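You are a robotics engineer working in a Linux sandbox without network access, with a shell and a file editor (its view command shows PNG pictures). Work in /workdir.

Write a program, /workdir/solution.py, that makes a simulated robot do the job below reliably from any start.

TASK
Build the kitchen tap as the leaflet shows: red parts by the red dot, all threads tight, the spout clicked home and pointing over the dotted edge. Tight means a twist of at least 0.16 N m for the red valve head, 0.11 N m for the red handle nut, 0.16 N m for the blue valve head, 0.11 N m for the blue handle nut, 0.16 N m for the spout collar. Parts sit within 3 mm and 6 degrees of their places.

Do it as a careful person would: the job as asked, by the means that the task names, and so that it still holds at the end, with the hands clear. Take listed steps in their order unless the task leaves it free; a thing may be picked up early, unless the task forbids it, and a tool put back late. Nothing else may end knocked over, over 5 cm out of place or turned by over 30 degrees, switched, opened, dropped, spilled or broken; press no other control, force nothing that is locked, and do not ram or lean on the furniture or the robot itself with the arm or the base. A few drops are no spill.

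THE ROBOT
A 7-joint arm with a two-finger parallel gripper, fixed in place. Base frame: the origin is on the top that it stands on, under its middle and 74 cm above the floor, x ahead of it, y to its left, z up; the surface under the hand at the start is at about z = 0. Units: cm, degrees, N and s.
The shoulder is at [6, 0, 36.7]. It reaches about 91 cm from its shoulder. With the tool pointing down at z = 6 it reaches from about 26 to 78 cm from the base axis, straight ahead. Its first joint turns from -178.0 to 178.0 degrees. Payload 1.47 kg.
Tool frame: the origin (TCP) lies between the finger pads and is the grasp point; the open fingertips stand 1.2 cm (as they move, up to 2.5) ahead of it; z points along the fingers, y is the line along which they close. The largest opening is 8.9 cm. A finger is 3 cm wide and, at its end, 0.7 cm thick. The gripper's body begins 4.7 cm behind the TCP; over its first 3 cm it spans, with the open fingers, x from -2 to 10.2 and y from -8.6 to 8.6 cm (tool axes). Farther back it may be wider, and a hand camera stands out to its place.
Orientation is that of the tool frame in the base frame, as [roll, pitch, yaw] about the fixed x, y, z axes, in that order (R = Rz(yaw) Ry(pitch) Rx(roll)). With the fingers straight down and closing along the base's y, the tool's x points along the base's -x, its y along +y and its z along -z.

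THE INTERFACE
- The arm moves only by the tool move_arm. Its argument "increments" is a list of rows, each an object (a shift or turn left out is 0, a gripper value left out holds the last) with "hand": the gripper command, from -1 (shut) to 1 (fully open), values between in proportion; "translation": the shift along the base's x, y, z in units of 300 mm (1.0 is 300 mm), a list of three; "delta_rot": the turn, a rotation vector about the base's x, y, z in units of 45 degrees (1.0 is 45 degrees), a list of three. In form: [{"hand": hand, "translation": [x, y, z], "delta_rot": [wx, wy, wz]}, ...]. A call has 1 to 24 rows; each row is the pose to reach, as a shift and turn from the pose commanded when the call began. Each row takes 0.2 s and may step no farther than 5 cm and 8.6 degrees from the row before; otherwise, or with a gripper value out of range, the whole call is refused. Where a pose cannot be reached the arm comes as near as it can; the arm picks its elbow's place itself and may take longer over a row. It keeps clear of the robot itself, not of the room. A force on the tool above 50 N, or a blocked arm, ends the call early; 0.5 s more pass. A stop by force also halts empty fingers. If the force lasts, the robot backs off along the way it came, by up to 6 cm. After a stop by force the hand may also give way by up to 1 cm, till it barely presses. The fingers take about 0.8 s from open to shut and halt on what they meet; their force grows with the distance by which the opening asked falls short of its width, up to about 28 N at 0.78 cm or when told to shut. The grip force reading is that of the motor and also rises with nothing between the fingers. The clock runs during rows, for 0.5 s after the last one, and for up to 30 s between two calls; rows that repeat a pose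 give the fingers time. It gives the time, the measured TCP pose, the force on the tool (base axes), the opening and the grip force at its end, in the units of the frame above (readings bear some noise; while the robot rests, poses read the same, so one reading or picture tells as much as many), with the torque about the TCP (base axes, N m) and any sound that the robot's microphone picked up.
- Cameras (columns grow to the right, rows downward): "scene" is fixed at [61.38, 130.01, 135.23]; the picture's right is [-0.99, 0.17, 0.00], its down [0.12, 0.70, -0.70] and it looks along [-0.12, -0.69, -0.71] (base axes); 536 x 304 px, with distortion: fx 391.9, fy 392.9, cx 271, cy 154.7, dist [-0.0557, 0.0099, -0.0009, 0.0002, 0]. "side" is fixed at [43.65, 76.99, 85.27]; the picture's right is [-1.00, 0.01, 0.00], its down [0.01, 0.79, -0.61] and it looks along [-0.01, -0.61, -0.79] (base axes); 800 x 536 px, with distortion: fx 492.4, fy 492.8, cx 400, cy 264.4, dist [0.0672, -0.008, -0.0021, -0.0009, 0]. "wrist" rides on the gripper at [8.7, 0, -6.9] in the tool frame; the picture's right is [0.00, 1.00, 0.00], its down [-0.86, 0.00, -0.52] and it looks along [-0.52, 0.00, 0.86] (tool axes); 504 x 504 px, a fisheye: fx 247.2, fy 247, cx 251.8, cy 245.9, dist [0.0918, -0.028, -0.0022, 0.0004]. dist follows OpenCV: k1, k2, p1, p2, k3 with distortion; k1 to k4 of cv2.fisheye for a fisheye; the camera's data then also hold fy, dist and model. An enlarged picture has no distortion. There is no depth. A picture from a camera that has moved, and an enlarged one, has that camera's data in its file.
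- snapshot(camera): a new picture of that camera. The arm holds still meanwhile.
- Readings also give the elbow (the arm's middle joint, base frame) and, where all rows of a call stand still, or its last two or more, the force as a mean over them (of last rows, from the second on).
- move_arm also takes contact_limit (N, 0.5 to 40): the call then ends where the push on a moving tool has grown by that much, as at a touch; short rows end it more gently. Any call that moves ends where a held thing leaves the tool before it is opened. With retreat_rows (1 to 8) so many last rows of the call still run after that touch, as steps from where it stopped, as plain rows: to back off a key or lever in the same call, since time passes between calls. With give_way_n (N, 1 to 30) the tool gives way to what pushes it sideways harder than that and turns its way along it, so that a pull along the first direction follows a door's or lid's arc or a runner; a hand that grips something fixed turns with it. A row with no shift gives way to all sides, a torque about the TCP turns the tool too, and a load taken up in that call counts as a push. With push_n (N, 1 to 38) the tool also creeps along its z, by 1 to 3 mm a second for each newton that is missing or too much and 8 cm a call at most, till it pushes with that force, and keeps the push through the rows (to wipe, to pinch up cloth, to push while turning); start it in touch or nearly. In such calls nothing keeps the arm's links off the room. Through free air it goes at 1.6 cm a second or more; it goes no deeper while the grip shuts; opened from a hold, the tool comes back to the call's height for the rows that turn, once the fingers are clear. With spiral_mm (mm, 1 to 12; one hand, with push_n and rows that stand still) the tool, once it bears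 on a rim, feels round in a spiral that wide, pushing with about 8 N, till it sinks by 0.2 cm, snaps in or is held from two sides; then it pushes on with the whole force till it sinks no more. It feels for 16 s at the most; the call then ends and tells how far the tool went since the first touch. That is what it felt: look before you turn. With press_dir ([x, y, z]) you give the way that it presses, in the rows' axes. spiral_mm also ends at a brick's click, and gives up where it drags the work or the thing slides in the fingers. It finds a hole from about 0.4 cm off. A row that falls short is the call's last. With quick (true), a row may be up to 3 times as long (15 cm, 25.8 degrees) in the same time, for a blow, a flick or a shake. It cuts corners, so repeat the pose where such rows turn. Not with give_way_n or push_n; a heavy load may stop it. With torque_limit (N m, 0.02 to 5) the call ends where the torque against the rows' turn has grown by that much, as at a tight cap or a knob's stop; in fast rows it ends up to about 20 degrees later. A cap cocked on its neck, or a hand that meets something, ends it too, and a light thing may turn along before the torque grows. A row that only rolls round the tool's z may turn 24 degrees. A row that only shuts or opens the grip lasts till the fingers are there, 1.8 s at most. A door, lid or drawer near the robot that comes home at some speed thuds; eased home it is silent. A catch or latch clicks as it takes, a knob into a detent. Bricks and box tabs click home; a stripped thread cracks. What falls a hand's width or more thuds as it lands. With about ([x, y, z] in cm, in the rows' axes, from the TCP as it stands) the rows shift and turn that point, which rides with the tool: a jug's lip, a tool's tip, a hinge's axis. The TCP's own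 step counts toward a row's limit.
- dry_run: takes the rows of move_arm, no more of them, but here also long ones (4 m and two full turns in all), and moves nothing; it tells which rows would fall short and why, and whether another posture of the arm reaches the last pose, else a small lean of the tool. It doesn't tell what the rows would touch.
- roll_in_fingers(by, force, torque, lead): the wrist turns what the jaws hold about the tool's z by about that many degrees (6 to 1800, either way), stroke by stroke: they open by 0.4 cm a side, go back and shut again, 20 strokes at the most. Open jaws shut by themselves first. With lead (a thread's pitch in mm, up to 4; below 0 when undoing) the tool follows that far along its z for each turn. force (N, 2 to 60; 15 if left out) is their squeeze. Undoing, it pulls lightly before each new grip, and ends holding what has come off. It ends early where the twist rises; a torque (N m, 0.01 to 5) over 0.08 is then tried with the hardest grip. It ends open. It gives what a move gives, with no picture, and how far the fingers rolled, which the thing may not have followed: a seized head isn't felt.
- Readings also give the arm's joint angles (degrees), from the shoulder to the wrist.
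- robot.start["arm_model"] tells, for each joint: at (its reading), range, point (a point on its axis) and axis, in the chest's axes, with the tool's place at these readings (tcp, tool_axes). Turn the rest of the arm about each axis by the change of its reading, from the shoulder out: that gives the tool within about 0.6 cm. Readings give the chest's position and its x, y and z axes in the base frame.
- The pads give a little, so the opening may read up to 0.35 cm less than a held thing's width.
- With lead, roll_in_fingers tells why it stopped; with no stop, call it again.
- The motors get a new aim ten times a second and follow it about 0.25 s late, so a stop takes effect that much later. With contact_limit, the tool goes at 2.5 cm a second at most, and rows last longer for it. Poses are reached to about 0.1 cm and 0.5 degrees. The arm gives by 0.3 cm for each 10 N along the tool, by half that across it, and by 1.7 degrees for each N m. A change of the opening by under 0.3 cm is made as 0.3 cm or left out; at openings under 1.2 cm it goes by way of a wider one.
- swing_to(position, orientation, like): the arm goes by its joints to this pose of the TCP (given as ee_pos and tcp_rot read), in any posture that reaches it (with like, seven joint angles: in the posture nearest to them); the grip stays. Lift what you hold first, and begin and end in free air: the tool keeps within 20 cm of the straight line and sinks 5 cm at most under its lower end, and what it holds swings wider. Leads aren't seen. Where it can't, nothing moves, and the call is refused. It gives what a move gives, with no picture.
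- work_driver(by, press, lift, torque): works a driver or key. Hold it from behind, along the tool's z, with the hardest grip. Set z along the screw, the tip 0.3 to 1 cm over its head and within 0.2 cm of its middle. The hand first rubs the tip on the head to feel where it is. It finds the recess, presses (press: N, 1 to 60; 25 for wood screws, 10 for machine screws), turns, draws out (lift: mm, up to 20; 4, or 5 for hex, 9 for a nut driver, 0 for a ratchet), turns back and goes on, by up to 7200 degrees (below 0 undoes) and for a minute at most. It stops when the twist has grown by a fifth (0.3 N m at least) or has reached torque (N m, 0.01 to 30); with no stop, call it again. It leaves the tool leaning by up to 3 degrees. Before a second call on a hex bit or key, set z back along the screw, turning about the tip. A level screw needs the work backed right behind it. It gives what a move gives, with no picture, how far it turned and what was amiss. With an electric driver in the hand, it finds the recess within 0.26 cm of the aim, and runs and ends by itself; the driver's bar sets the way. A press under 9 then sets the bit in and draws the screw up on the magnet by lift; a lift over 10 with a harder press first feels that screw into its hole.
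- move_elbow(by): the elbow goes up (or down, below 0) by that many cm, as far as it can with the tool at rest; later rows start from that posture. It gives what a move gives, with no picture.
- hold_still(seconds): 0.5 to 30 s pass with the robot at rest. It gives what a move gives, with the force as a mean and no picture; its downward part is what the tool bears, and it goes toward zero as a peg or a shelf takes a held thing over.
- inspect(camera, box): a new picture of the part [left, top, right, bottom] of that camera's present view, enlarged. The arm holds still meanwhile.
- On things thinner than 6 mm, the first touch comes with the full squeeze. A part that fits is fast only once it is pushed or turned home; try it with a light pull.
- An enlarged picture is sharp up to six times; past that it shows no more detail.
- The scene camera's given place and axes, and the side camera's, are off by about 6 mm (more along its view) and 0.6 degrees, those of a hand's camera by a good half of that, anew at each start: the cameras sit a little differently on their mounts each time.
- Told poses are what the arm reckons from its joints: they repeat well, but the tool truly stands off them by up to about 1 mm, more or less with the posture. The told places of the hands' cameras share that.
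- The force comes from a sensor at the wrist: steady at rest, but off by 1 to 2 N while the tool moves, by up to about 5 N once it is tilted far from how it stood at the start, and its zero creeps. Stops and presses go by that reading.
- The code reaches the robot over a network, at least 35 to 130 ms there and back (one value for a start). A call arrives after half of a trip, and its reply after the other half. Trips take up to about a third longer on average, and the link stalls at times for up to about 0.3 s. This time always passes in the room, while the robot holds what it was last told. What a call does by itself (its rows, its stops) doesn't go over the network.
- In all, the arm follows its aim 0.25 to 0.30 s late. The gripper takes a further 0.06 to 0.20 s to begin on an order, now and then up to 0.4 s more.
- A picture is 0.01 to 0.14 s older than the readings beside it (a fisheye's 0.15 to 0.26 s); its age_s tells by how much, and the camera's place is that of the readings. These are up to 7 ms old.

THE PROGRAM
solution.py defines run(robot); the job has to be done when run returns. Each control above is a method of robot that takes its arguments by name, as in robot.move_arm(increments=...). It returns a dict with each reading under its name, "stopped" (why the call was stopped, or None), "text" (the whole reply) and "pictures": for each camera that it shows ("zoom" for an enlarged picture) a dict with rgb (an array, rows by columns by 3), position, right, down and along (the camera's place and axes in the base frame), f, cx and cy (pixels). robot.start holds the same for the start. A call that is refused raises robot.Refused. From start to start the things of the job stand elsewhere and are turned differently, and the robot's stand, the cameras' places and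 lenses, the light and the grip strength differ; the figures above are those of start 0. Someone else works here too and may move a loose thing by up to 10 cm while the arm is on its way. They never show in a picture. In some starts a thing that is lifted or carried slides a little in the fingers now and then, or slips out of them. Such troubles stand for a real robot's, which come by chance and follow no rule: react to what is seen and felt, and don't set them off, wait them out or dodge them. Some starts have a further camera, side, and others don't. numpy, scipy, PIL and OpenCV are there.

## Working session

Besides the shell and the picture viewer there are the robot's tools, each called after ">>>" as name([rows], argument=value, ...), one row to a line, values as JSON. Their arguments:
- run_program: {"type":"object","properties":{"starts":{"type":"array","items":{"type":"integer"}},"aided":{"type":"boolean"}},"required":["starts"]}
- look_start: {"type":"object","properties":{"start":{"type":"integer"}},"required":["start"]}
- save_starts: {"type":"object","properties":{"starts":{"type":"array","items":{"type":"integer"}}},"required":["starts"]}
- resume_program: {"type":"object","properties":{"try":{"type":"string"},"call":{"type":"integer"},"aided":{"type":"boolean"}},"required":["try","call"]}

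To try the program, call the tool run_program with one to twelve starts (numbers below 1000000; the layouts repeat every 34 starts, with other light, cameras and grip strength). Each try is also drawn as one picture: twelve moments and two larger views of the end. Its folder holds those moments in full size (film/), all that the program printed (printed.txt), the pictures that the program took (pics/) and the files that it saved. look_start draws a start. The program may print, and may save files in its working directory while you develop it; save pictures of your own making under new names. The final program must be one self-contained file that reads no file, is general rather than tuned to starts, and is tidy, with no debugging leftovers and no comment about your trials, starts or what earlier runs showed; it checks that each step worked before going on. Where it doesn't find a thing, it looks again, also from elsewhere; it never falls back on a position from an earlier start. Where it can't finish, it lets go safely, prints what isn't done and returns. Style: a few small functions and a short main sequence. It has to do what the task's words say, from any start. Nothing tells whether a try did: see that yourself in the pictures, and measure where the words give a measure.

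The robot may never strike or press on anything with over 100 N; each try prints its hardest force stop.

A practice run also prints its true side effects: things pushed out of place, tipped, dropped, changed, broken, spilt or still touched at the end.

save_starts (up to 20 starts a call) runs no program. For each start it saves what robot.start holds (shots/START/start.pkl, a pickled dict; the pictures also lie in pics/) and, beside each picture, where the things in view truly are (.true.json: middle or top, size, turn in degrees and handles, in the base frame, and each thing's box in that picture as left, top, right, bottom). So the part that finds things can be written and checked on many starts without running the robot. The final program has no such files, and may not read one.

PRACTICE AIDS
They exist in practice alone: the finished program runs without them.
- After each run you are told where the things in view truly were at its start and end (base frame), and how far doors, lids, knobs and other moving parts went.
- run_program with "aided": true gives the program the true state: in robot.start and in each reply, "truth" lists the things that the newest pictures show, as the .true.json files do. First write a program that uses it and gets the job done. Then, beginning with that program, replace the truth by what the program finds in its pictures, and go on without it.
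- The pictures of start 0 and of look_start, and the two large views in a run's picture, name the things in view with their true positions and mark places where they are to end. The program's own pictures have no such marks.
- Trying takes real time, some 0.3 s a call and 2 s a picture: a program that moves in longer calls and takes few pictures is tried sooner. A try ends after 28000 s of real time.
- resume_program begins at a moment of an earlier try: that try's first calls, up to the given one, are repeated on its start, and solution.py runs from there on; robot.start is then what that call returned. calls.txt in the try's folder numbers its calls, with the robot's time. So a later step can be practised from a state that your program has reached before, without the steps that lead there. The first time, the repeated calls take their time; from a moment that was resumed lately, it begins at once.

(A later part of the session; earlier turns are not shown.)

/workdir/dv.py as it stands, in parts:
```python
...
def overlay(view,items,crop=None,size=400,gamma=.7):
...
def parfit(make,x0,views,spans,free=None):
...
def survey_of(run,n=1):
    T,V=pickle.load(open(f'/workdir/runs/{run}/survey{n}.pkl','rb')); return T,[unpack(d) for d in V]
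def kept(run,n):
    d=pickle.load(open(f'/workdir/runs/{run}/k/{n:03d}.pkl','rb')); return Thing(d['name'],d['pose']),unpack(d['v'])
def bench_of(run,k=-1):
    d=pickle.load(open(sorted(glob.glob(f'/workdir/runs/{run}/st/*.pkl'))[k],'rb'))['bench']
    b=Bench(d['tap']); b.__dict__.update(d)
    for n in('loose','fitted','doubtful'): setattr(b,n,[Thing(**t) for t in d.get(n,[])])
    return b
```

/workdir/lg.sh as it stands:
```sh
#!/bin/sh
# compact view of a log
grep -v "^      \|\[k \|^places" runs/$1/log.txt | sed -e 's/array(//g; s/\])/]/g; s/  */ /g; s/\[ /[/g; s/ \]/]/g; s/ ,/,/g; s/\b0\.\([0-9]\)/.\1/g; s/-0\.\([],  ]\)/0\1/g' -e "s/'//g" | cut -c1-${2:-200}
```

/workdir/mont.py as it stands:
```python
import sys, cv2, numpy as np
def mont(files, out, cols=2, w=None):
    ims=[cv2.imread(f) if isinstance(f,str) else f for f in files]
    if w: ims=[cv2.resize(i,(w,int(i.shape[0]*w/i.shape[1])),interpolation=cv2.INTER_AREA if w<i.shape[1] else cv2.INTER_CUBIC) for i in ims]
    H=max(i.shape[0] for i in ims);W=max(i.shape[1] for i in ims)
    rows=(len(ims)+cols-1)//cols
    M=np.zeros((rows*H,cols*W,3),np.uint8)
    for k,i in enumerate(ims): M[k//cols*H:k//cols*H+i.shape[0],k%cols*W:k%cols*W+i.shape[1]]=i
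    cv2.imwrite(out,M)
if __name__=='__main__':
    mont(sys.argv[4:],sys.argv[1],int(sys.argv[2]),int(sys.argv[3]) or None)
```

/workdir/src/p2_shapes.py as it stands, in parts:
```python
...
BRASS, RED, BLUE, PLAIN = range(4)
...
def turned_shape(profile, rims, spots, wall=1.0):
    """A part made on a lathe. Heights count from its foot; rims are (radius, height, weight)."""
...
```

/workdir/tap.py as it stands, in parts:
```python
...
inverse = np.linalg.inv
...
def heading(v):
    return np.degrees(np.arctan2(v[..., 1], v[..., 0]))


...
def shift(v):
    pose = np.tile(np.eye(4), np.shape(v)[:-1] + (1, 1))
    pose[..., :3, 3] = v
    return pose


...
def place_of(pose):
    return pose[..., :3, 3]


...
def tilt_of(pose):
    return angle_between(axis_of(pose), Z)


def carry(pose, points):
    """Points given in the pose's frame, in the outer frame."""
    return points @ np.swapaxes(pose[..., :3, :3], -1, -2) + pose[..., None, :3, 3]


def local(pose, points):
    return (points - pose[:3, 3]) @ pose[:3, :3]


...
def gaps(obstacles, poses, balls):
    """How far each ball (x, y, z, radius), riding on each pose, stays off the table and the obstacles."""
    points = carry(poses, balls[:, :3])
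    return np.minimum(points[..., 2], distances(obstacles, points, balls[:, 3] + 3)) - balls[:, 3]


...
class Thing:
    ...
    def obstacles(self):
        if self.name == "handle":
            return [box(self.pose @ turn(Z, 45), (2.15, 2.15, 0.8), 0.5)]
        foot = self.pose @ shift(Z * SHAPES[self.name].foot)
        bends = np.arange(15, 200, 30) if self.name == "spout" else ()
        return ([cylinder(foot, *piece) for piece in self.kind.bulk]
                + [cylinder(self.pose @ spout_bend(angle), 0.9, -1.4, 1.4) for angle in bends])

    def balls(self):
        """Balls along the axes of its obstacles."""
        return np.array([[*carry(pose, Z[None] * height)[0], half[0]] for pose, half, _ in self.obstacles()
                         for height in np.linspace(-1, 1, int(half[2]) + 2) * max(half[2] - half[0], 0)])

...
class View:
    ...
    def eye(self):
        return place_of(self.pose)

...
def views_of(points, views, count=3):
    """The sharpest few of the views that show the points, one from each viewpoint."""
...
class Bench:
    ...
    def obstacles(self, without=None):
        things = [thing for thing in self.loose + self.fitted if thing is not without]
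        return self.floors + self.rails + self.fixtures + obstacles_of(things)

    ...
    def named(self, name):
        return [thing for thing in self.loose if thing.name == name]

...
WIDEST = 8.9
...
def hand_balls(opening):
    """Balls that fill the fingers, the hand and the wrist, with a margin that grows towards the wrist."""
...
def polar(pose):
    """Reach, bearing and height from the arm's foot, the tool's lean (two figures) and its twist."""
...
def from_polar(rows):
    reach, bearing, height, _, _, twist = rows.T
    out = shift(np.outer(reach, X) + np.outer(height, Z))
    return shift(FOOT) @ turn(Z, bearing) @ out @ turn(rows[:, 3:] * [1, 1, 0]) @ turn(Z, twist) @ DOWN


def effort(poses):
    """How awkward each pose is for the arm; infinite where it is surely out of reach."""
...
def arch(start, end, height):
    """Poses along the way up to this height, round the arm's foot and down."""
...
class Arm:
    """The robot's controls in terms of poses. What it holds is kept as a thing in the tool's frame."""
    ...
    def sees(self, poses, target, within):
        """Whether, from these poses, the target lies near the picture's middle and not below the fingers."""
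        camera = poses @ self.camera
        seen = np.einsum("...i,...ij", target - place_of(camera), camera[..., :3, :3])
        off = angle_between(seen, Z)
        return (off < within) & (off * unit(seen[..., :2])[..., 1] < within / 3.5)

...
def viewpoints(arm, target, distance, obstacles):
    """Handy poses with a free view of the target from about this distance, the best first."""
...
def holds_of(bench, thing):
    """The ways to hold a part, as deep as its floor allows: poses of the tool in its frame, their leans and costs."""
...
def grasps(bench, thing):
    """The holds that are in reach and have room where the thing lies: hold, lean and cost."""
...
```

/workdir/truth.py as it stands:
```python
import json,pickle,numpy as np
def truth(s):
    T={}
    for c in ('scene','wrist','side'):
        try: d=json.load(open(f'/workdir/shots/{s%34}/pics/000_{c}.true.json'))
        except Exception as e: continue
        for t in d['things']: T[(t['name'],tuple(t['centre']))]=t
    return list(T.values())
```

View /workdir/t.png

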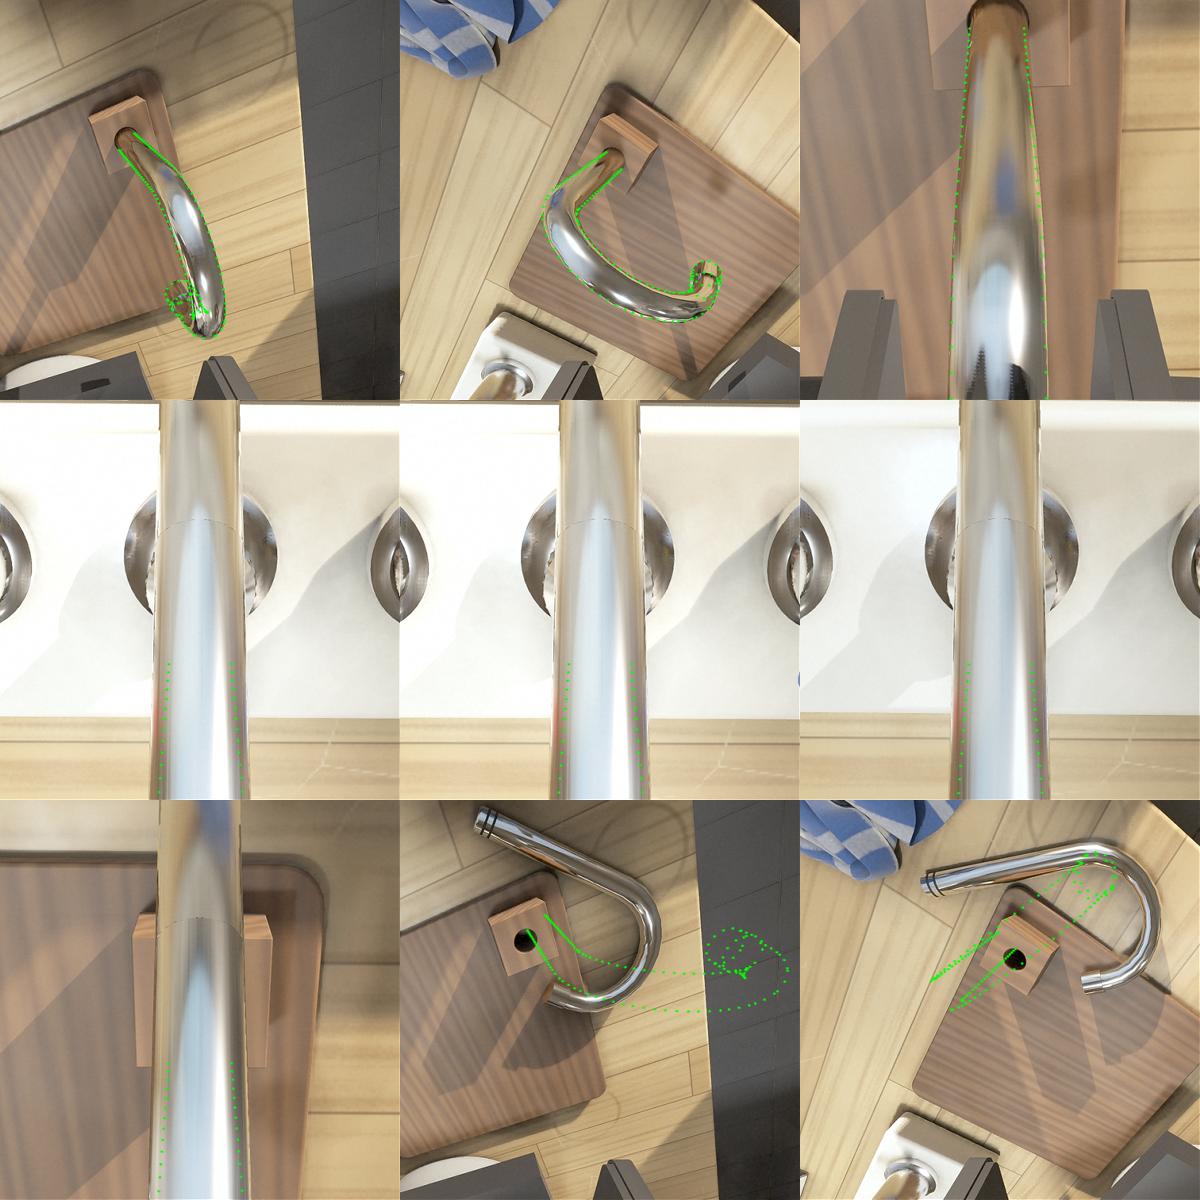

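```bash
cd /workdir && for s in 018_start34 018_start39 018_start47; do echo -- $s; ./lg.sh $s 170 | sed -n '/== spout/,$p' | grep -v "swing\|swung\|bedded\|^spout"; done; for s in 016_start0 016_start12; do ./lg.sh $s 170 | sed -n '/== spout/,$p' | grep "last look\|in hand\|gripped"; done; grep -n "" runs/018_start38/calls.txt | sed -n '/ 208[0-9]\./,/ 210[0-9]\./p' | cut -c1-220 | head -30
```

```text
-- 018_start34
== spout 0 clock 2077.7 real 3258
 examined spout [-37.77 -1.99 14.57] [(spout, .27, 2, 1.1)]
 last look [10.43 -36.79 14.5] moved [.04 .02 -.04] .04 hold [0 0 2.02] tool [36.98 -83.02 16.52 -2.1 -2.05 36.38] True
TROUBLE the spout is no longer where it was [-51.8, -11.7, -30.6, 148.4, -12.1, 40.6, -26.0]
 examined spout [-38.65 -1.4 14.5] [(spout, .23, 3, .05)]
 examined spout [-38.01 -.96 14.81] [(spout, .38, 2, .65)]
 last look [10.63 -36.62 14.55] moved [.02 0 -.02] .16 hold [0 0 2.02] tool [36.86 -82.87 16.56 1.49 -1.29 37.75] True
 gripped 1.77 21.0 off [-.05 .02 .05] F [-.3 .3 .3]
 spout in hand [.05 .05 0.] .78
 peck [0. 0.] height 5.95 off [.02 -.02] F [-.6 .6 -1.3]
 push [37.18 -8.73 5.8] [-2. .3 14.] 
 push [36.94 -8.71 5.61] [-7.4 -1.7 15.5] heard: snap
 pulled .0 [6.9 -2.7 -8.]
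== aim clock 2236.6 real 3478
 spout points .83 [.02 .11 -.16] .81 .41
== end clock 2244.9 real 3489
-- 018_start39
== spout 0 clock 2199.0 real 3368
 examined spout [-38.36 -1.23 14.52] [(spout, .33, 1, .07)]
 last look [7.05 -40.14 14.5] moved [.02 .01 -.02] .15 hold [0 0 2.02] tool [40.11 -88.55 16.52 .91 -1.18 43.66] True
 gripped 1.76 27.9 off [.1 -.01 -.04] F [-.7 -.5 .4]
 spout in hand [.97 .05 -.04] .84
 peck [0. 0.] height 5.95 off [0 -.05] F [-.4 -.4 -1.2]
 push [33.58 -12.36 5.77] [-3.1 .4 16.5] 
 push [33.52 -12.34 5.67] [-6.2 -.8 17.8] heard: snap
 pulled -.01 [5.5 -3.2 -6.3]
== aim clock 2266.0 real 3486
 spout points .41 [.05 .05 -.16] .64 .35
== end clock 2273.9 real 3496
-- 018_start47
== spout 0 clock 1939.7 real 3041
 examined spout [-38.34 -1.14 14.68] [(spout, .4, 1, .08)]
 last look [24.79 -22.49 14.73] moved [.01 .01 .02] .13 hold [0 0 2.02] tool [29.25 -50.15 16.74 .35 -1.48 5.25] True
 gripped 1.75 20.8 off [.01 .07 .04] F [-.9 -.5 .1]
 spout in hand [-.02 .05 0.] .75
 peck [0. 0.] height 6.03 off [.04 -.04] F [-1.1 0. 5.4]
 push [51.26 5.37 5.99] [-2.8 -.1 12.6] 
 push [51.37 5.36 5.98] [-2.5 -.2 15.7] 
 push [51.09 5.43 5.74] [-6.4 -.4 15.8] heard: snap
 pulled .0 [4.6 .8 -5.]
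== aim clock 2009.7 real 3150
 spout points 1.23 [-.01 -.02 -.22] .2 .24
== end clock 2018.2 real 3157
 last look [10.61 -36.55 14.55] moved [.02 .01 0.] .17 hold [0 0 2.02] tool [36.79 -82.89 16.56 1.41 -1.37 38.27] True
 gripped 1.77 28.3 off [.05 .03 .07] F [-.6 -.3 -.2]
 spout in hand [-.07 0. 0.] .81
 last look [33.35 -8.38 14.72] moved [.01 .01 .01] .13 hold [0 0 2.02] tool [28.53 -17.07 16.74 .4 -2.13 16.96] True
 gripped 1.77 27.9 off [-.03 .02 -.04] F [.2 .4 .1]
 spout in hand [-.1 -.05 0] .55
1212:1212 2080.4 s move_arm
1213:1213 2081.6 s hold_still
1214:1214 2081.8 s inspect
1215:1215 2083.6 s move_arm
1216:1216 2084.7 s dry_run
1217:1217 2087.9 s move_arm
1218:1218 2089.1 s hold_still
1219:1219 2089.3 s inspect
1220:1220 2093.7 s move_arm
1221:1221 2094.6 s move_arm
1222:1222 2095.4 s move_arm
1223:1223 2096.7 s move_arm
1224:1224 2099.6 s move_arm
1225:1225 2103.9 s move_arm
```

```bash
cd /workdir && cat > s24.py <<'E'
from dv import *
b=bench_of('018_start61',-1)
for t in b.loose: print(t.name,local(b.tap,place_of(t.pose)).round(1),int(tilt_of(t.pose)),end='; ')
print(); print([(local(b.tap,place_of(r[0])),r[1]) for r in b.rails], [ (local(b.tap,place_of(p)),heading((inverse(b.tap)@p)[:3,0])) for p in b.boards])
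t=b.named('gasket')[0]; t.pose=b.tap@shift([29.86,14.97,2.15])
holds,leans,costs=holds_of(b,t); P=t.pose@holds; ok=np.isfinite(effort(P)+costs); print(ok.sum(),len(grasps(b,t)))
E
./py s24.py; ./lg.sh 018_start61 200 | grep -A3 "== gasket"; ./lg.sh 018_start46 200 | sed -n '/== collar/,$p' | head -16; grep "^places" runs/018_start46/log.txt | tail -1 | cut -c1-900;  ./lg.sh 018_start39 230 | sed -n '/== collar/,/== blue head/p' | cut -c1-230
```

```text
spout [-38.4  -0.9  14.7] 2; gasket [29.9 15.   2.1] 0; red nut [12.7 16.8  0.9] 20; blue head [22.3  5.5  2.2] 104; red head [21.4 25.4  1.5] 95; shroud [-20.7  -8.4   2.6] 5; collar [-45.3   8.7   0.9] 10; handle [-21.    7.1   1.9] 5; shroud [30.  15.1  4.5] 6; handle [-29.9   7.3   2.1] 1; blue nut [-27.7  14.8   2.3] 5; 
[(array([29.8, 15.1,  1.6]), array([11.7 ,  0.55,  0.4 ]))] [(array([29.8 ,  6.55,  1.2 ]), 0.016057022819352795), (array([-29.61,   6.73,   1.2 ]), 0.02975580751628057)]
958 0
== gasket -1 clock 464.9 real 908
 examined gasket [29.83 15.06 2.11] [(gasket, .4, 8, .15), (gasket, .4, 5, .15), (collar, .15, 22, .73), (collar, .18, 19, .55)]
 bedded 5.7 [-.01 .06 .09] .4 .45
TROUBLE there is no room to take the gasket [19.5, 44.9, 10.0, 86.4, -9.2, 49.8, 5.4]
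--
== gasket 0 clock 531.7 real 1011
 examined gasket [22.39 15.11 2.44] [(gasket, .46, 5, .33), (gasket, .27, 13, .39), (collar, .15, 19, .84), (collar, .14, 22, .67)]
 bedded 5.05 [-.01 .01 .02] .46 .39
 last look [56.03 32. 2.15] moved [.04 -.04 .01] .5 hold [0 0. 2.19] tool [59.4 32.6 4.34 .02 .31 -2.56] True
--
== gasket 1 clock 585.2 real 1098
 examined gasket [29.86 14.97 2.13] [(gasket, .38, 8, .03), (gasket, .33, 6, .19), (collar, .15, 10, .36), (red nut, .22, 169, .49)]
 bedded 8.31 [.02 .01 -.02] .38 .38
TROUBLE there is no room to take the gasket [21.6, 44.5, 7.1, 86.9, -6.8, 48.8, 3.9]
== collar 0 clock 686.9 real 1188
 examined collar [-47.08 -.96 1.06] [(collar, .31, 1, .13), (collar, .21, 16, .35), (handle, .14, 8, .87), (handle, .15, 9, .6)]
 bedded 1.76 [0 .02 -.01] .31 .3
 last look [32.99 -17.05 .96] moved [.01 -.01 .01] .62 hold [0. 0. 1.71] tool [31.93 -32.29 2.68 .17 .16 -12.76] True
 gripped 3.58 27.7 off [.02 -.04 -.02] F [.2 -.2 -.4]
 short stopped in row 4: the held thing left the tool; the commanded pose is now the measured one 
TROUBLE the arm did not get there [-.8, -8.0, -28.5, 158.3, -6.8, 28.8, 16.7]
 swing from [47.2, 27.3, 25.5, 74.3, -11.6, 81.0, 31.7]
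 swung to [64.3, 25.6, 1.4, 74.1, -.5, 80.3, 25.4] None
TROUBLE there is no free way for the arm [64.2, 25.6, 1.5, 74.2, -.6, 80.3, 25.4]
TROUBLE there is no free way for the arm [64.2, 25.6, 1.5, 74.2, -.6, 80.3, 25.4]
TROUBLE there is no free way for the arm [64.2, 25.6, 1.5, 74.2, -.6, 80.3, 25.4]
TROUBLE there is no free way for the arm [64.2, 25.6, 1.5, 74.2, -.6, 80.3, 25.4]
TROUBLE there is no free way for the arm [64.2, 25.6, 1.5, 74.2, -.6, 80.3, 25.4]
TROUBLE there is no free way for the arm [64.2, 25.6, 1.5, 74.2, -.6, 80.3, 25.4]
TROUBLE there is no free way for the arm [64.2, 25.6, 1.5, 74.2, -.6, 80.3, 25.4]
places 21 [('spout', [-38.3, -1.2, 14.7], 1, 0.45), ('shroud', [-20.2, -3.2, 4.0], 0, 0.51), ('shroud', [-35.3, -8.6, 2.8], 0, 0.49), ('red head', [47.0, 5.8, 1.2], 95, 0.47), ('blue head', [20.5, 7.2, 4.5], 0, 0.4), ('collar', [-45.0, -3.2, 1.0], 0, 0.47), ('red nut', [-25.5, -9.3, 0.9], 11, 0.53), ('blue nut', [-28.1, 14.9, 2.2], 32, 0.47), ('handle', [-30.2, 7.0, 2.1], 4, 0.44), ('handle', [-21.1, 7.1, 2.1], 2, 0.41)]
== collar 0 clock 777.8 real 1353
 examined collar [-33.97 .09 2.02] [(collar, .6, 0, .14), (shroud, .25, 28, 2.86), (collar, .26, 171, .26), (shroud, .25, 30, 2.53)]
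 bedded .65 [0. .01 0.] .6 .6
 dry [-71.5, -8.5, 6.7, 176.2, 43.7, -3.4, 49.9] [[36. -84. 4. -27. -37. -36.]
 [35. -77. 4. 25. -39. 32.]] row 19 (row 19: joint 5, 7 at its end (1 is at the shoulder); short by .8 cm and 14.0 degrees; another posture of the arm reaches the last pose)
 last look [9.15 -36.04 2.16] moved [.01 -.01 .01] .66 hold [.3 .53 1.94] tool [35.67 -84.43 4.1 -27.04 -38. -35.64] False
 gripped 3.6 28.1 off [-.01 -.07 .09] F [-.9 .2 -.5]
 short None out of reach, approached as far as the arm can: row 7 (row 7: joint 2, 7 at its end (1 is at the shoulder); short by 1.2 cm and .0 degrees)
TROUBLE the arm did not get there [15.8, -115.8, -69.9, 156.9, 94.0, -75.9, -175.4]
 dry [15.8, -115.8, -69.9, 156.9, 94.0, -75.9, -175.4] [[32. -64. 22. 34. -30. 49.]
 [32. -64. 4. 35. -30. 49.]] row 2, 3, 4, 5, 6 (row 2: joint 2, 7 at its end (1 is at the shoulder); short by 2.3 cm and 1.0 degrees; another posture of the arm reaches the last p
 in hand ([-.06, .01, -.07], [0, 0, 0], .2) ([-.3, .01, .08], [0, 1., 0], .71) SLID
 set down [.02 -.09 .12] at [-23.77 -2.71 2.26] .18
 swing from [2.2, 44.4, -108.6, 111.6, -138.4, -86.7, 132.2]
TROUBLE it found no way there; nothing moved [2.2, 44.4, -108.6, 111.6, -138.4, -86.7, 132.2]
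 swing from [2.2, 44.4, -108.6, 111.6, -138.3, -86.7, 132.2]
 swung to [-67.3, -28.8, -.7, 135.2, -.3, 73.5, .2] None
 examined collar [-23.77 -2.71 2.26] [(collar, .53, 0, .16), (collar, .2, 17, .36), (shroud, .23, 20, 1.34), (shroud, .22, 16, 1.05)]
 bedded .52 [0 0. 0] .53 .51
 last look [18.45 -30.7 2.19] moved [.01 0 .02] .63 hold [0. 0. 1.71] tool [33.12 -67.94 3.9 .17 -.37 -7.03] True
 gripped 3.67 27.8 off [.06 -.02 .05] F [-.9 -.5 .9]
 in hand ([0, .02, -.08], [0, 0., 0], .6) ([0, .02, -.08], [0, 0., 0.], .6) 
 peck [0. 0.] height 8.25 off [.02 -.03] F [-3.3 1.3 6.9]
 rolled -.55 5.47 [-.7 -.1 1.1] [-5.4, 157.7] fingers rolled: 1050.0 strokes: 7
 rolled -.72 5.52 [-.8 -.2 .4] [-6.6, 17.4] fingers rolled: 274.0 strokes: 4 stopped: the twist at the wrist rose to the torque asked for
 felt collar 7.4 off [-.03 .01] open .0
== blue head -1 clock 990.8 real 1689
```

```bash
cd /workdir && sed -n '/== shroud -1/,/== shroud 1/p' runs/018_start34/log.txt | sed -e 's/array(//g; s/  */ /g' | cut -c1-150 | tail -48; grep -c "peck" runs/018_start*/log.txt; for s in 34 38 39 47 59; do ./lg.sh 018_start$s 150 | sed -n '/== handle -1/,/== blue nut/p' | grep -c peck; done
```

```text
== shroud -1 clock 1167.6 real 1979
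 swing from [5.3, -26.7, -39.7, 127.4, -17.1, 74.4, 15.5]
 swung to [-40.7, -19.7, -1.1, 128.0, -0.5, 71.7, 0.5] None
 examined shroud [-13.77 -9.67 2.76] [('shroud', 0.58, 0, 0.14), ('shroud', 0.27, 9, 0.53)]
 [k 57 ]
 bedded 0.14 [ 0. -0.01 0. ] 0.58 0.58
 last look [ 33.95 -25.34 2.72] moved [ 0.01 -0.01 -0. ] 0.6 hold [0. 0. 1.65] tool [ 37.72 -42.2 4.36 0.02 -0.12 -2.8 ] True
 [k 58 ]
 gripped 4.08 21.1 off [-0.15 0.06 -0.05] F [0. 0.4 1. ]
 in hand ([ 0.07, 0.05, -0.04]), [ 0., -0., 0.]), 0.69) ([-0.08, 0.04, 0.03]), [ 0., -1., 0.]), 0.59) 
 [k 59 ]
 [ 0.06 -0. -2.63] [-1.7 1.2 6.2]
 peck [0. 0.] height 8.43 off [-0.06 0. ] F [-1.6 1.4 6.2]
 [-0.04 -0.01 -2.65] [1.3 1.5 2.8]
 [-0.06 0.02 -2.63] [-1.3 -0.9 5.4]
 [-0.06 0.01 -2.08] [-0.6 -2. 1.6]
 [-0.05 0.03 -1.9 ] [2.1 0.2 0. ]
 [-0.01 0.02 -0.56] [ 0.9 -2. 0.6]
 [-0.02 0.02 -0.54] [0.4 1.7 6. ]
 [-0.04 0.03 -0.54] [-1.7 -0.3 8.8]
 peck [0.07 0. ] height 6.34 off [ 0.11 -0.03] F [-4.3 -1.1 9.4]
 felt shroud 6.34 off [ 0.01 -0.06] open 1.5
 [-0.02 0.07 -0.58] [-1.2 0.9 4.6]
 [-0.04 0.05 -0.57] [-3.3 -0.7 9.1]
 pressed 6.32
 gripped 4.08 21.2 off [0.03 0.02 0.04] F [0. 0.2 0.6]
 in hand ([ 0.07, -0.05, -0.01]), [-2., -2., -0.]), 0.68) ([-0.22, -0.05, 0.13]), [-1., -4., -0.]), 0.47) 
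 [k 60 ]
 [-0.03 0.01 -0.06] [ 1.7 -0.7 3.1]
 [-0.05 0.03 -0.04] [-0.5 -0.2 6.1]
 peck [0. 0.] height 5.84 off [ 0.05 -0.03] F [-0.5 -0.2 6.3]
 felt shroud 5.81 off [0.09 0.03] open 1.5
== shroud 1 clock 1324.4 real 2206
runs/018_start34/log.txt:23
runs/018_start36/log.txt:9
runs/018_start38/log.txt:21
runs/018_start39/log.txt:18
runs/018_start41/log.txt:2
runs/018_start45/log.txt:7
runs/018_start46/log.txt:8
runs/018_start47/log.txt:18
runs/018_start59/log.txt:15
runs/018_start61/log.txt:7
5
2
2
2
2
```

```bash
cd /workdir && ./py - <<'E'
from dv import *
ims=[]
for n in (2,3):
    T,V=survey_of('018_start36',n); c=carry(T,np.array([[9,0,7.8]]))[0]
    for v in views_of(c[None],V,3): ims.append(overlay(v,[],(c,3),300))
T,V=survey_of('018_start61',1); c=np.array([17.2,-28.6,2.0])
for v in views_of(c[None],V,3): ims.append(overlay(v,[],(c,6),300))
T,V=survey_of('018_start41',2); c=np.array([45.3,3.3,7.3])
for v in views_of(c[None],V,3): ims.append(overlay(v,[],(c,6),300))
mont(ims,'t.png',3)
E
```

```text
(no output)
```

View /workdir/t.png

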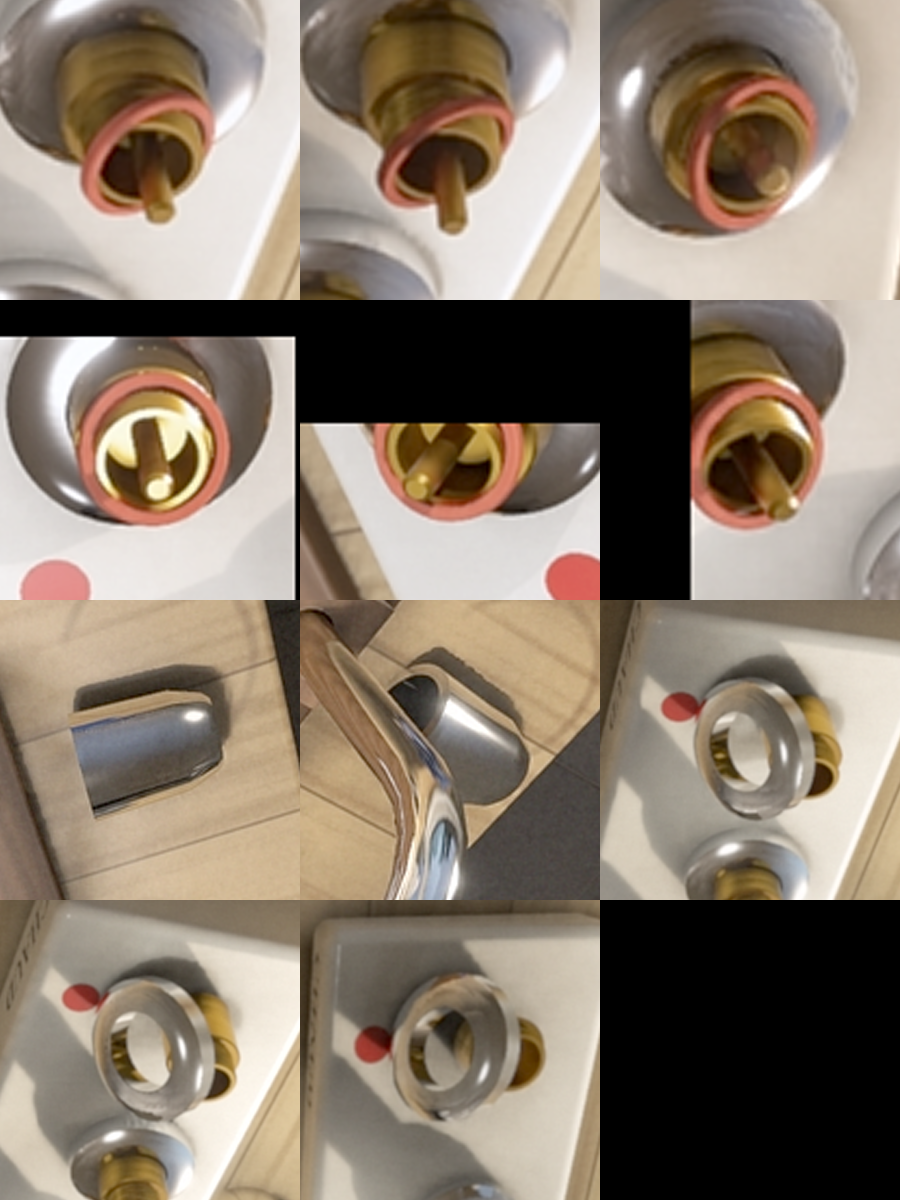

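```bash
cd /workdir && cat > s25.py <<'E'
from dv import *
import tap
b=bench_of('018_start46',-1); t=b.named('collar')[0]; t.pose=b.tap@shift([-45,-3.2,1])
start=from_polar(np.array([[60,64.2,38,0,0,-25.]]))[0]
class A:
    pass
a=A(); 
import json
j=json.load(open('start0/pics/000_wrist.json')); 
cam=np.eye(4); cam[:3,3]=[8.7,0,-6.9]; cam[:3,:3]=np.array([[0,1,0],[-.857,0,-.515],[-.515,0,.857]]).T; a.camera=cam; a.sees=lambda *x: Arm.sees(a,*x)
vp=viewpoints(a,place_of(t.pose),19.5,b.obstacles(t)); balls=hand_balls(WIDEST)
for end in vp[:2]:
    print(polar(end))
    for h in (20,38,46):
        m=arch(start,end,h); g=gaps(b.obstacles(),m,balls)
        print(h,g.min(),np.unravel_index(g.argmin(),g.shape),len(m),np.isinf(effort(m)).sum(), balls[g.min(0).argmin()],[k for k,o in enumerate(b.obstacles()) if gaps([o],m,balls).min()<1.5])
print(local(b.tap,place_of(start)),[(k,local(b.tap,place_of(o[0])).round(),o[1]) for k,o in enumerate(b.obstacles())][12:18])
E
./py s25.py
```

```text
[ 28.77 -41.18  11.5   -0.     0.    -0.  ]
20 -0.2558811057145798 (12, 30) 36 0 [ 9.3  0.5 -7.8  2.2] [15]
38 -0.249881095021947 (11, 30) 39 0 [ 9.3  0.5 -7.8  2.2] [15]
46 -0.24985283433374494 (14, 30) 44 0 [ 9.3  0.5 -7.8  2.2] [15]
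[ 32.77 -34.18  11.5   -0.    -0.     0.  ]
20 -1.0984955920088817 (12, 30) 34 0 [ 9.3  0.5 -7.8  2.2] [15]
38 -1.087086121783714 (12, 30) 37 0 [ 9.3  0.5 -7.8  2.2] [15]
46 -1.087057861095512 (15, 30) 42 0 [ 9.3  0.5 -7.8  2.2] [15]
[23.98  0.13 38.  ] [(12, array([9., 0., 6.]), array([1.45, 1.45, 1.25])), (13, array([9., 0., 8.]), array([1.15, 1.15, 0.6 ])), (14, array([ 29., -17.,  13.]), array([21.5,  1.5, 15.5])), (15, array([  0., -39.,  50.]), array([100.,  10.,  50.])), (16, array([ 29., -19.,   2.]), array([21.5,  8. ,  2. ])), (17, array([ 28., -23.,   8.]), array([21.5,  4. ,  8. ]))]
```

```bash
cd /workdir && cp -r src src_bak4 && cat > s26.py <<'E'
from dv import *
import glob
H=collections.defaultdict(list)
for run in sorted(glob.glob('runs/018_start*')):
    for f in sorted(glob.glob(run+'/k/*.pkl')):
        d=pickle.load(open(f,'rb'))
        if d['tag']=='held' and d['name']!='spout': H[d['name']].append((run[5:],int(f[-7:-4])))
pickle.dump(H,open('held.pkl','wb'))
def gasket(x):
    ro,ri,h=x
    return turned_shape([(ri,0),(ro,0),(ro,h),(ri,h)],[(ri,h-.01,1),(ri,0.01,1),(ro,0.01,1),(ro,h-.01,1)],[(1.37,0.3,90,RED)])
ims=[]
for run,k in H['gasket'][::4]:
    t,v=kept(run,k); ims.append(overlay(v,[],(place_of(t.pose),1.9),420))
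    x=parfit(lambda x:(gasket(x[:3]),shift([x[3],x[4],0])@t.pose),[1.47,1.23,.26,0,0],[v],(.08,.05,.04,.03)); print(run,k,place_of(t.pose),x, round(tilt_of(t.pose)))
mont(ims[:6],'t.png',3)
E
./py s26.py
```

```text
018_start34 23 [-0.02 -0.01  2.04] [ 1.46  1.26  0.31 -0.02 -0.  ] 179
018_start36 31 [-0.09 -0.07  2.02] [ 1.49  1.24  0.23 -0.02 -0.01] 179
018_start38 35 [-0.03 -0.1   1.99] [ 1.47  1.26  0.3  -0.03 -0.01] 180
018_start45 27 [-1.07  0.08  2.14] [ 1.51  1.22  0.09 -0.    0.01] 127
018_start46 34 [-0.04 -0.09  2.03] [ 1.5   1.23  0.23 -0.   -0.01] 179
018_start47 31 [-0.08  0.03  2.02] [1.5  1.24 0.23 0.01 0.01] 179
018_start59 35 [-0.11  0.03  1.93] [ 1.48  1.27  0.33 -0.01 -0.  ] 180
```

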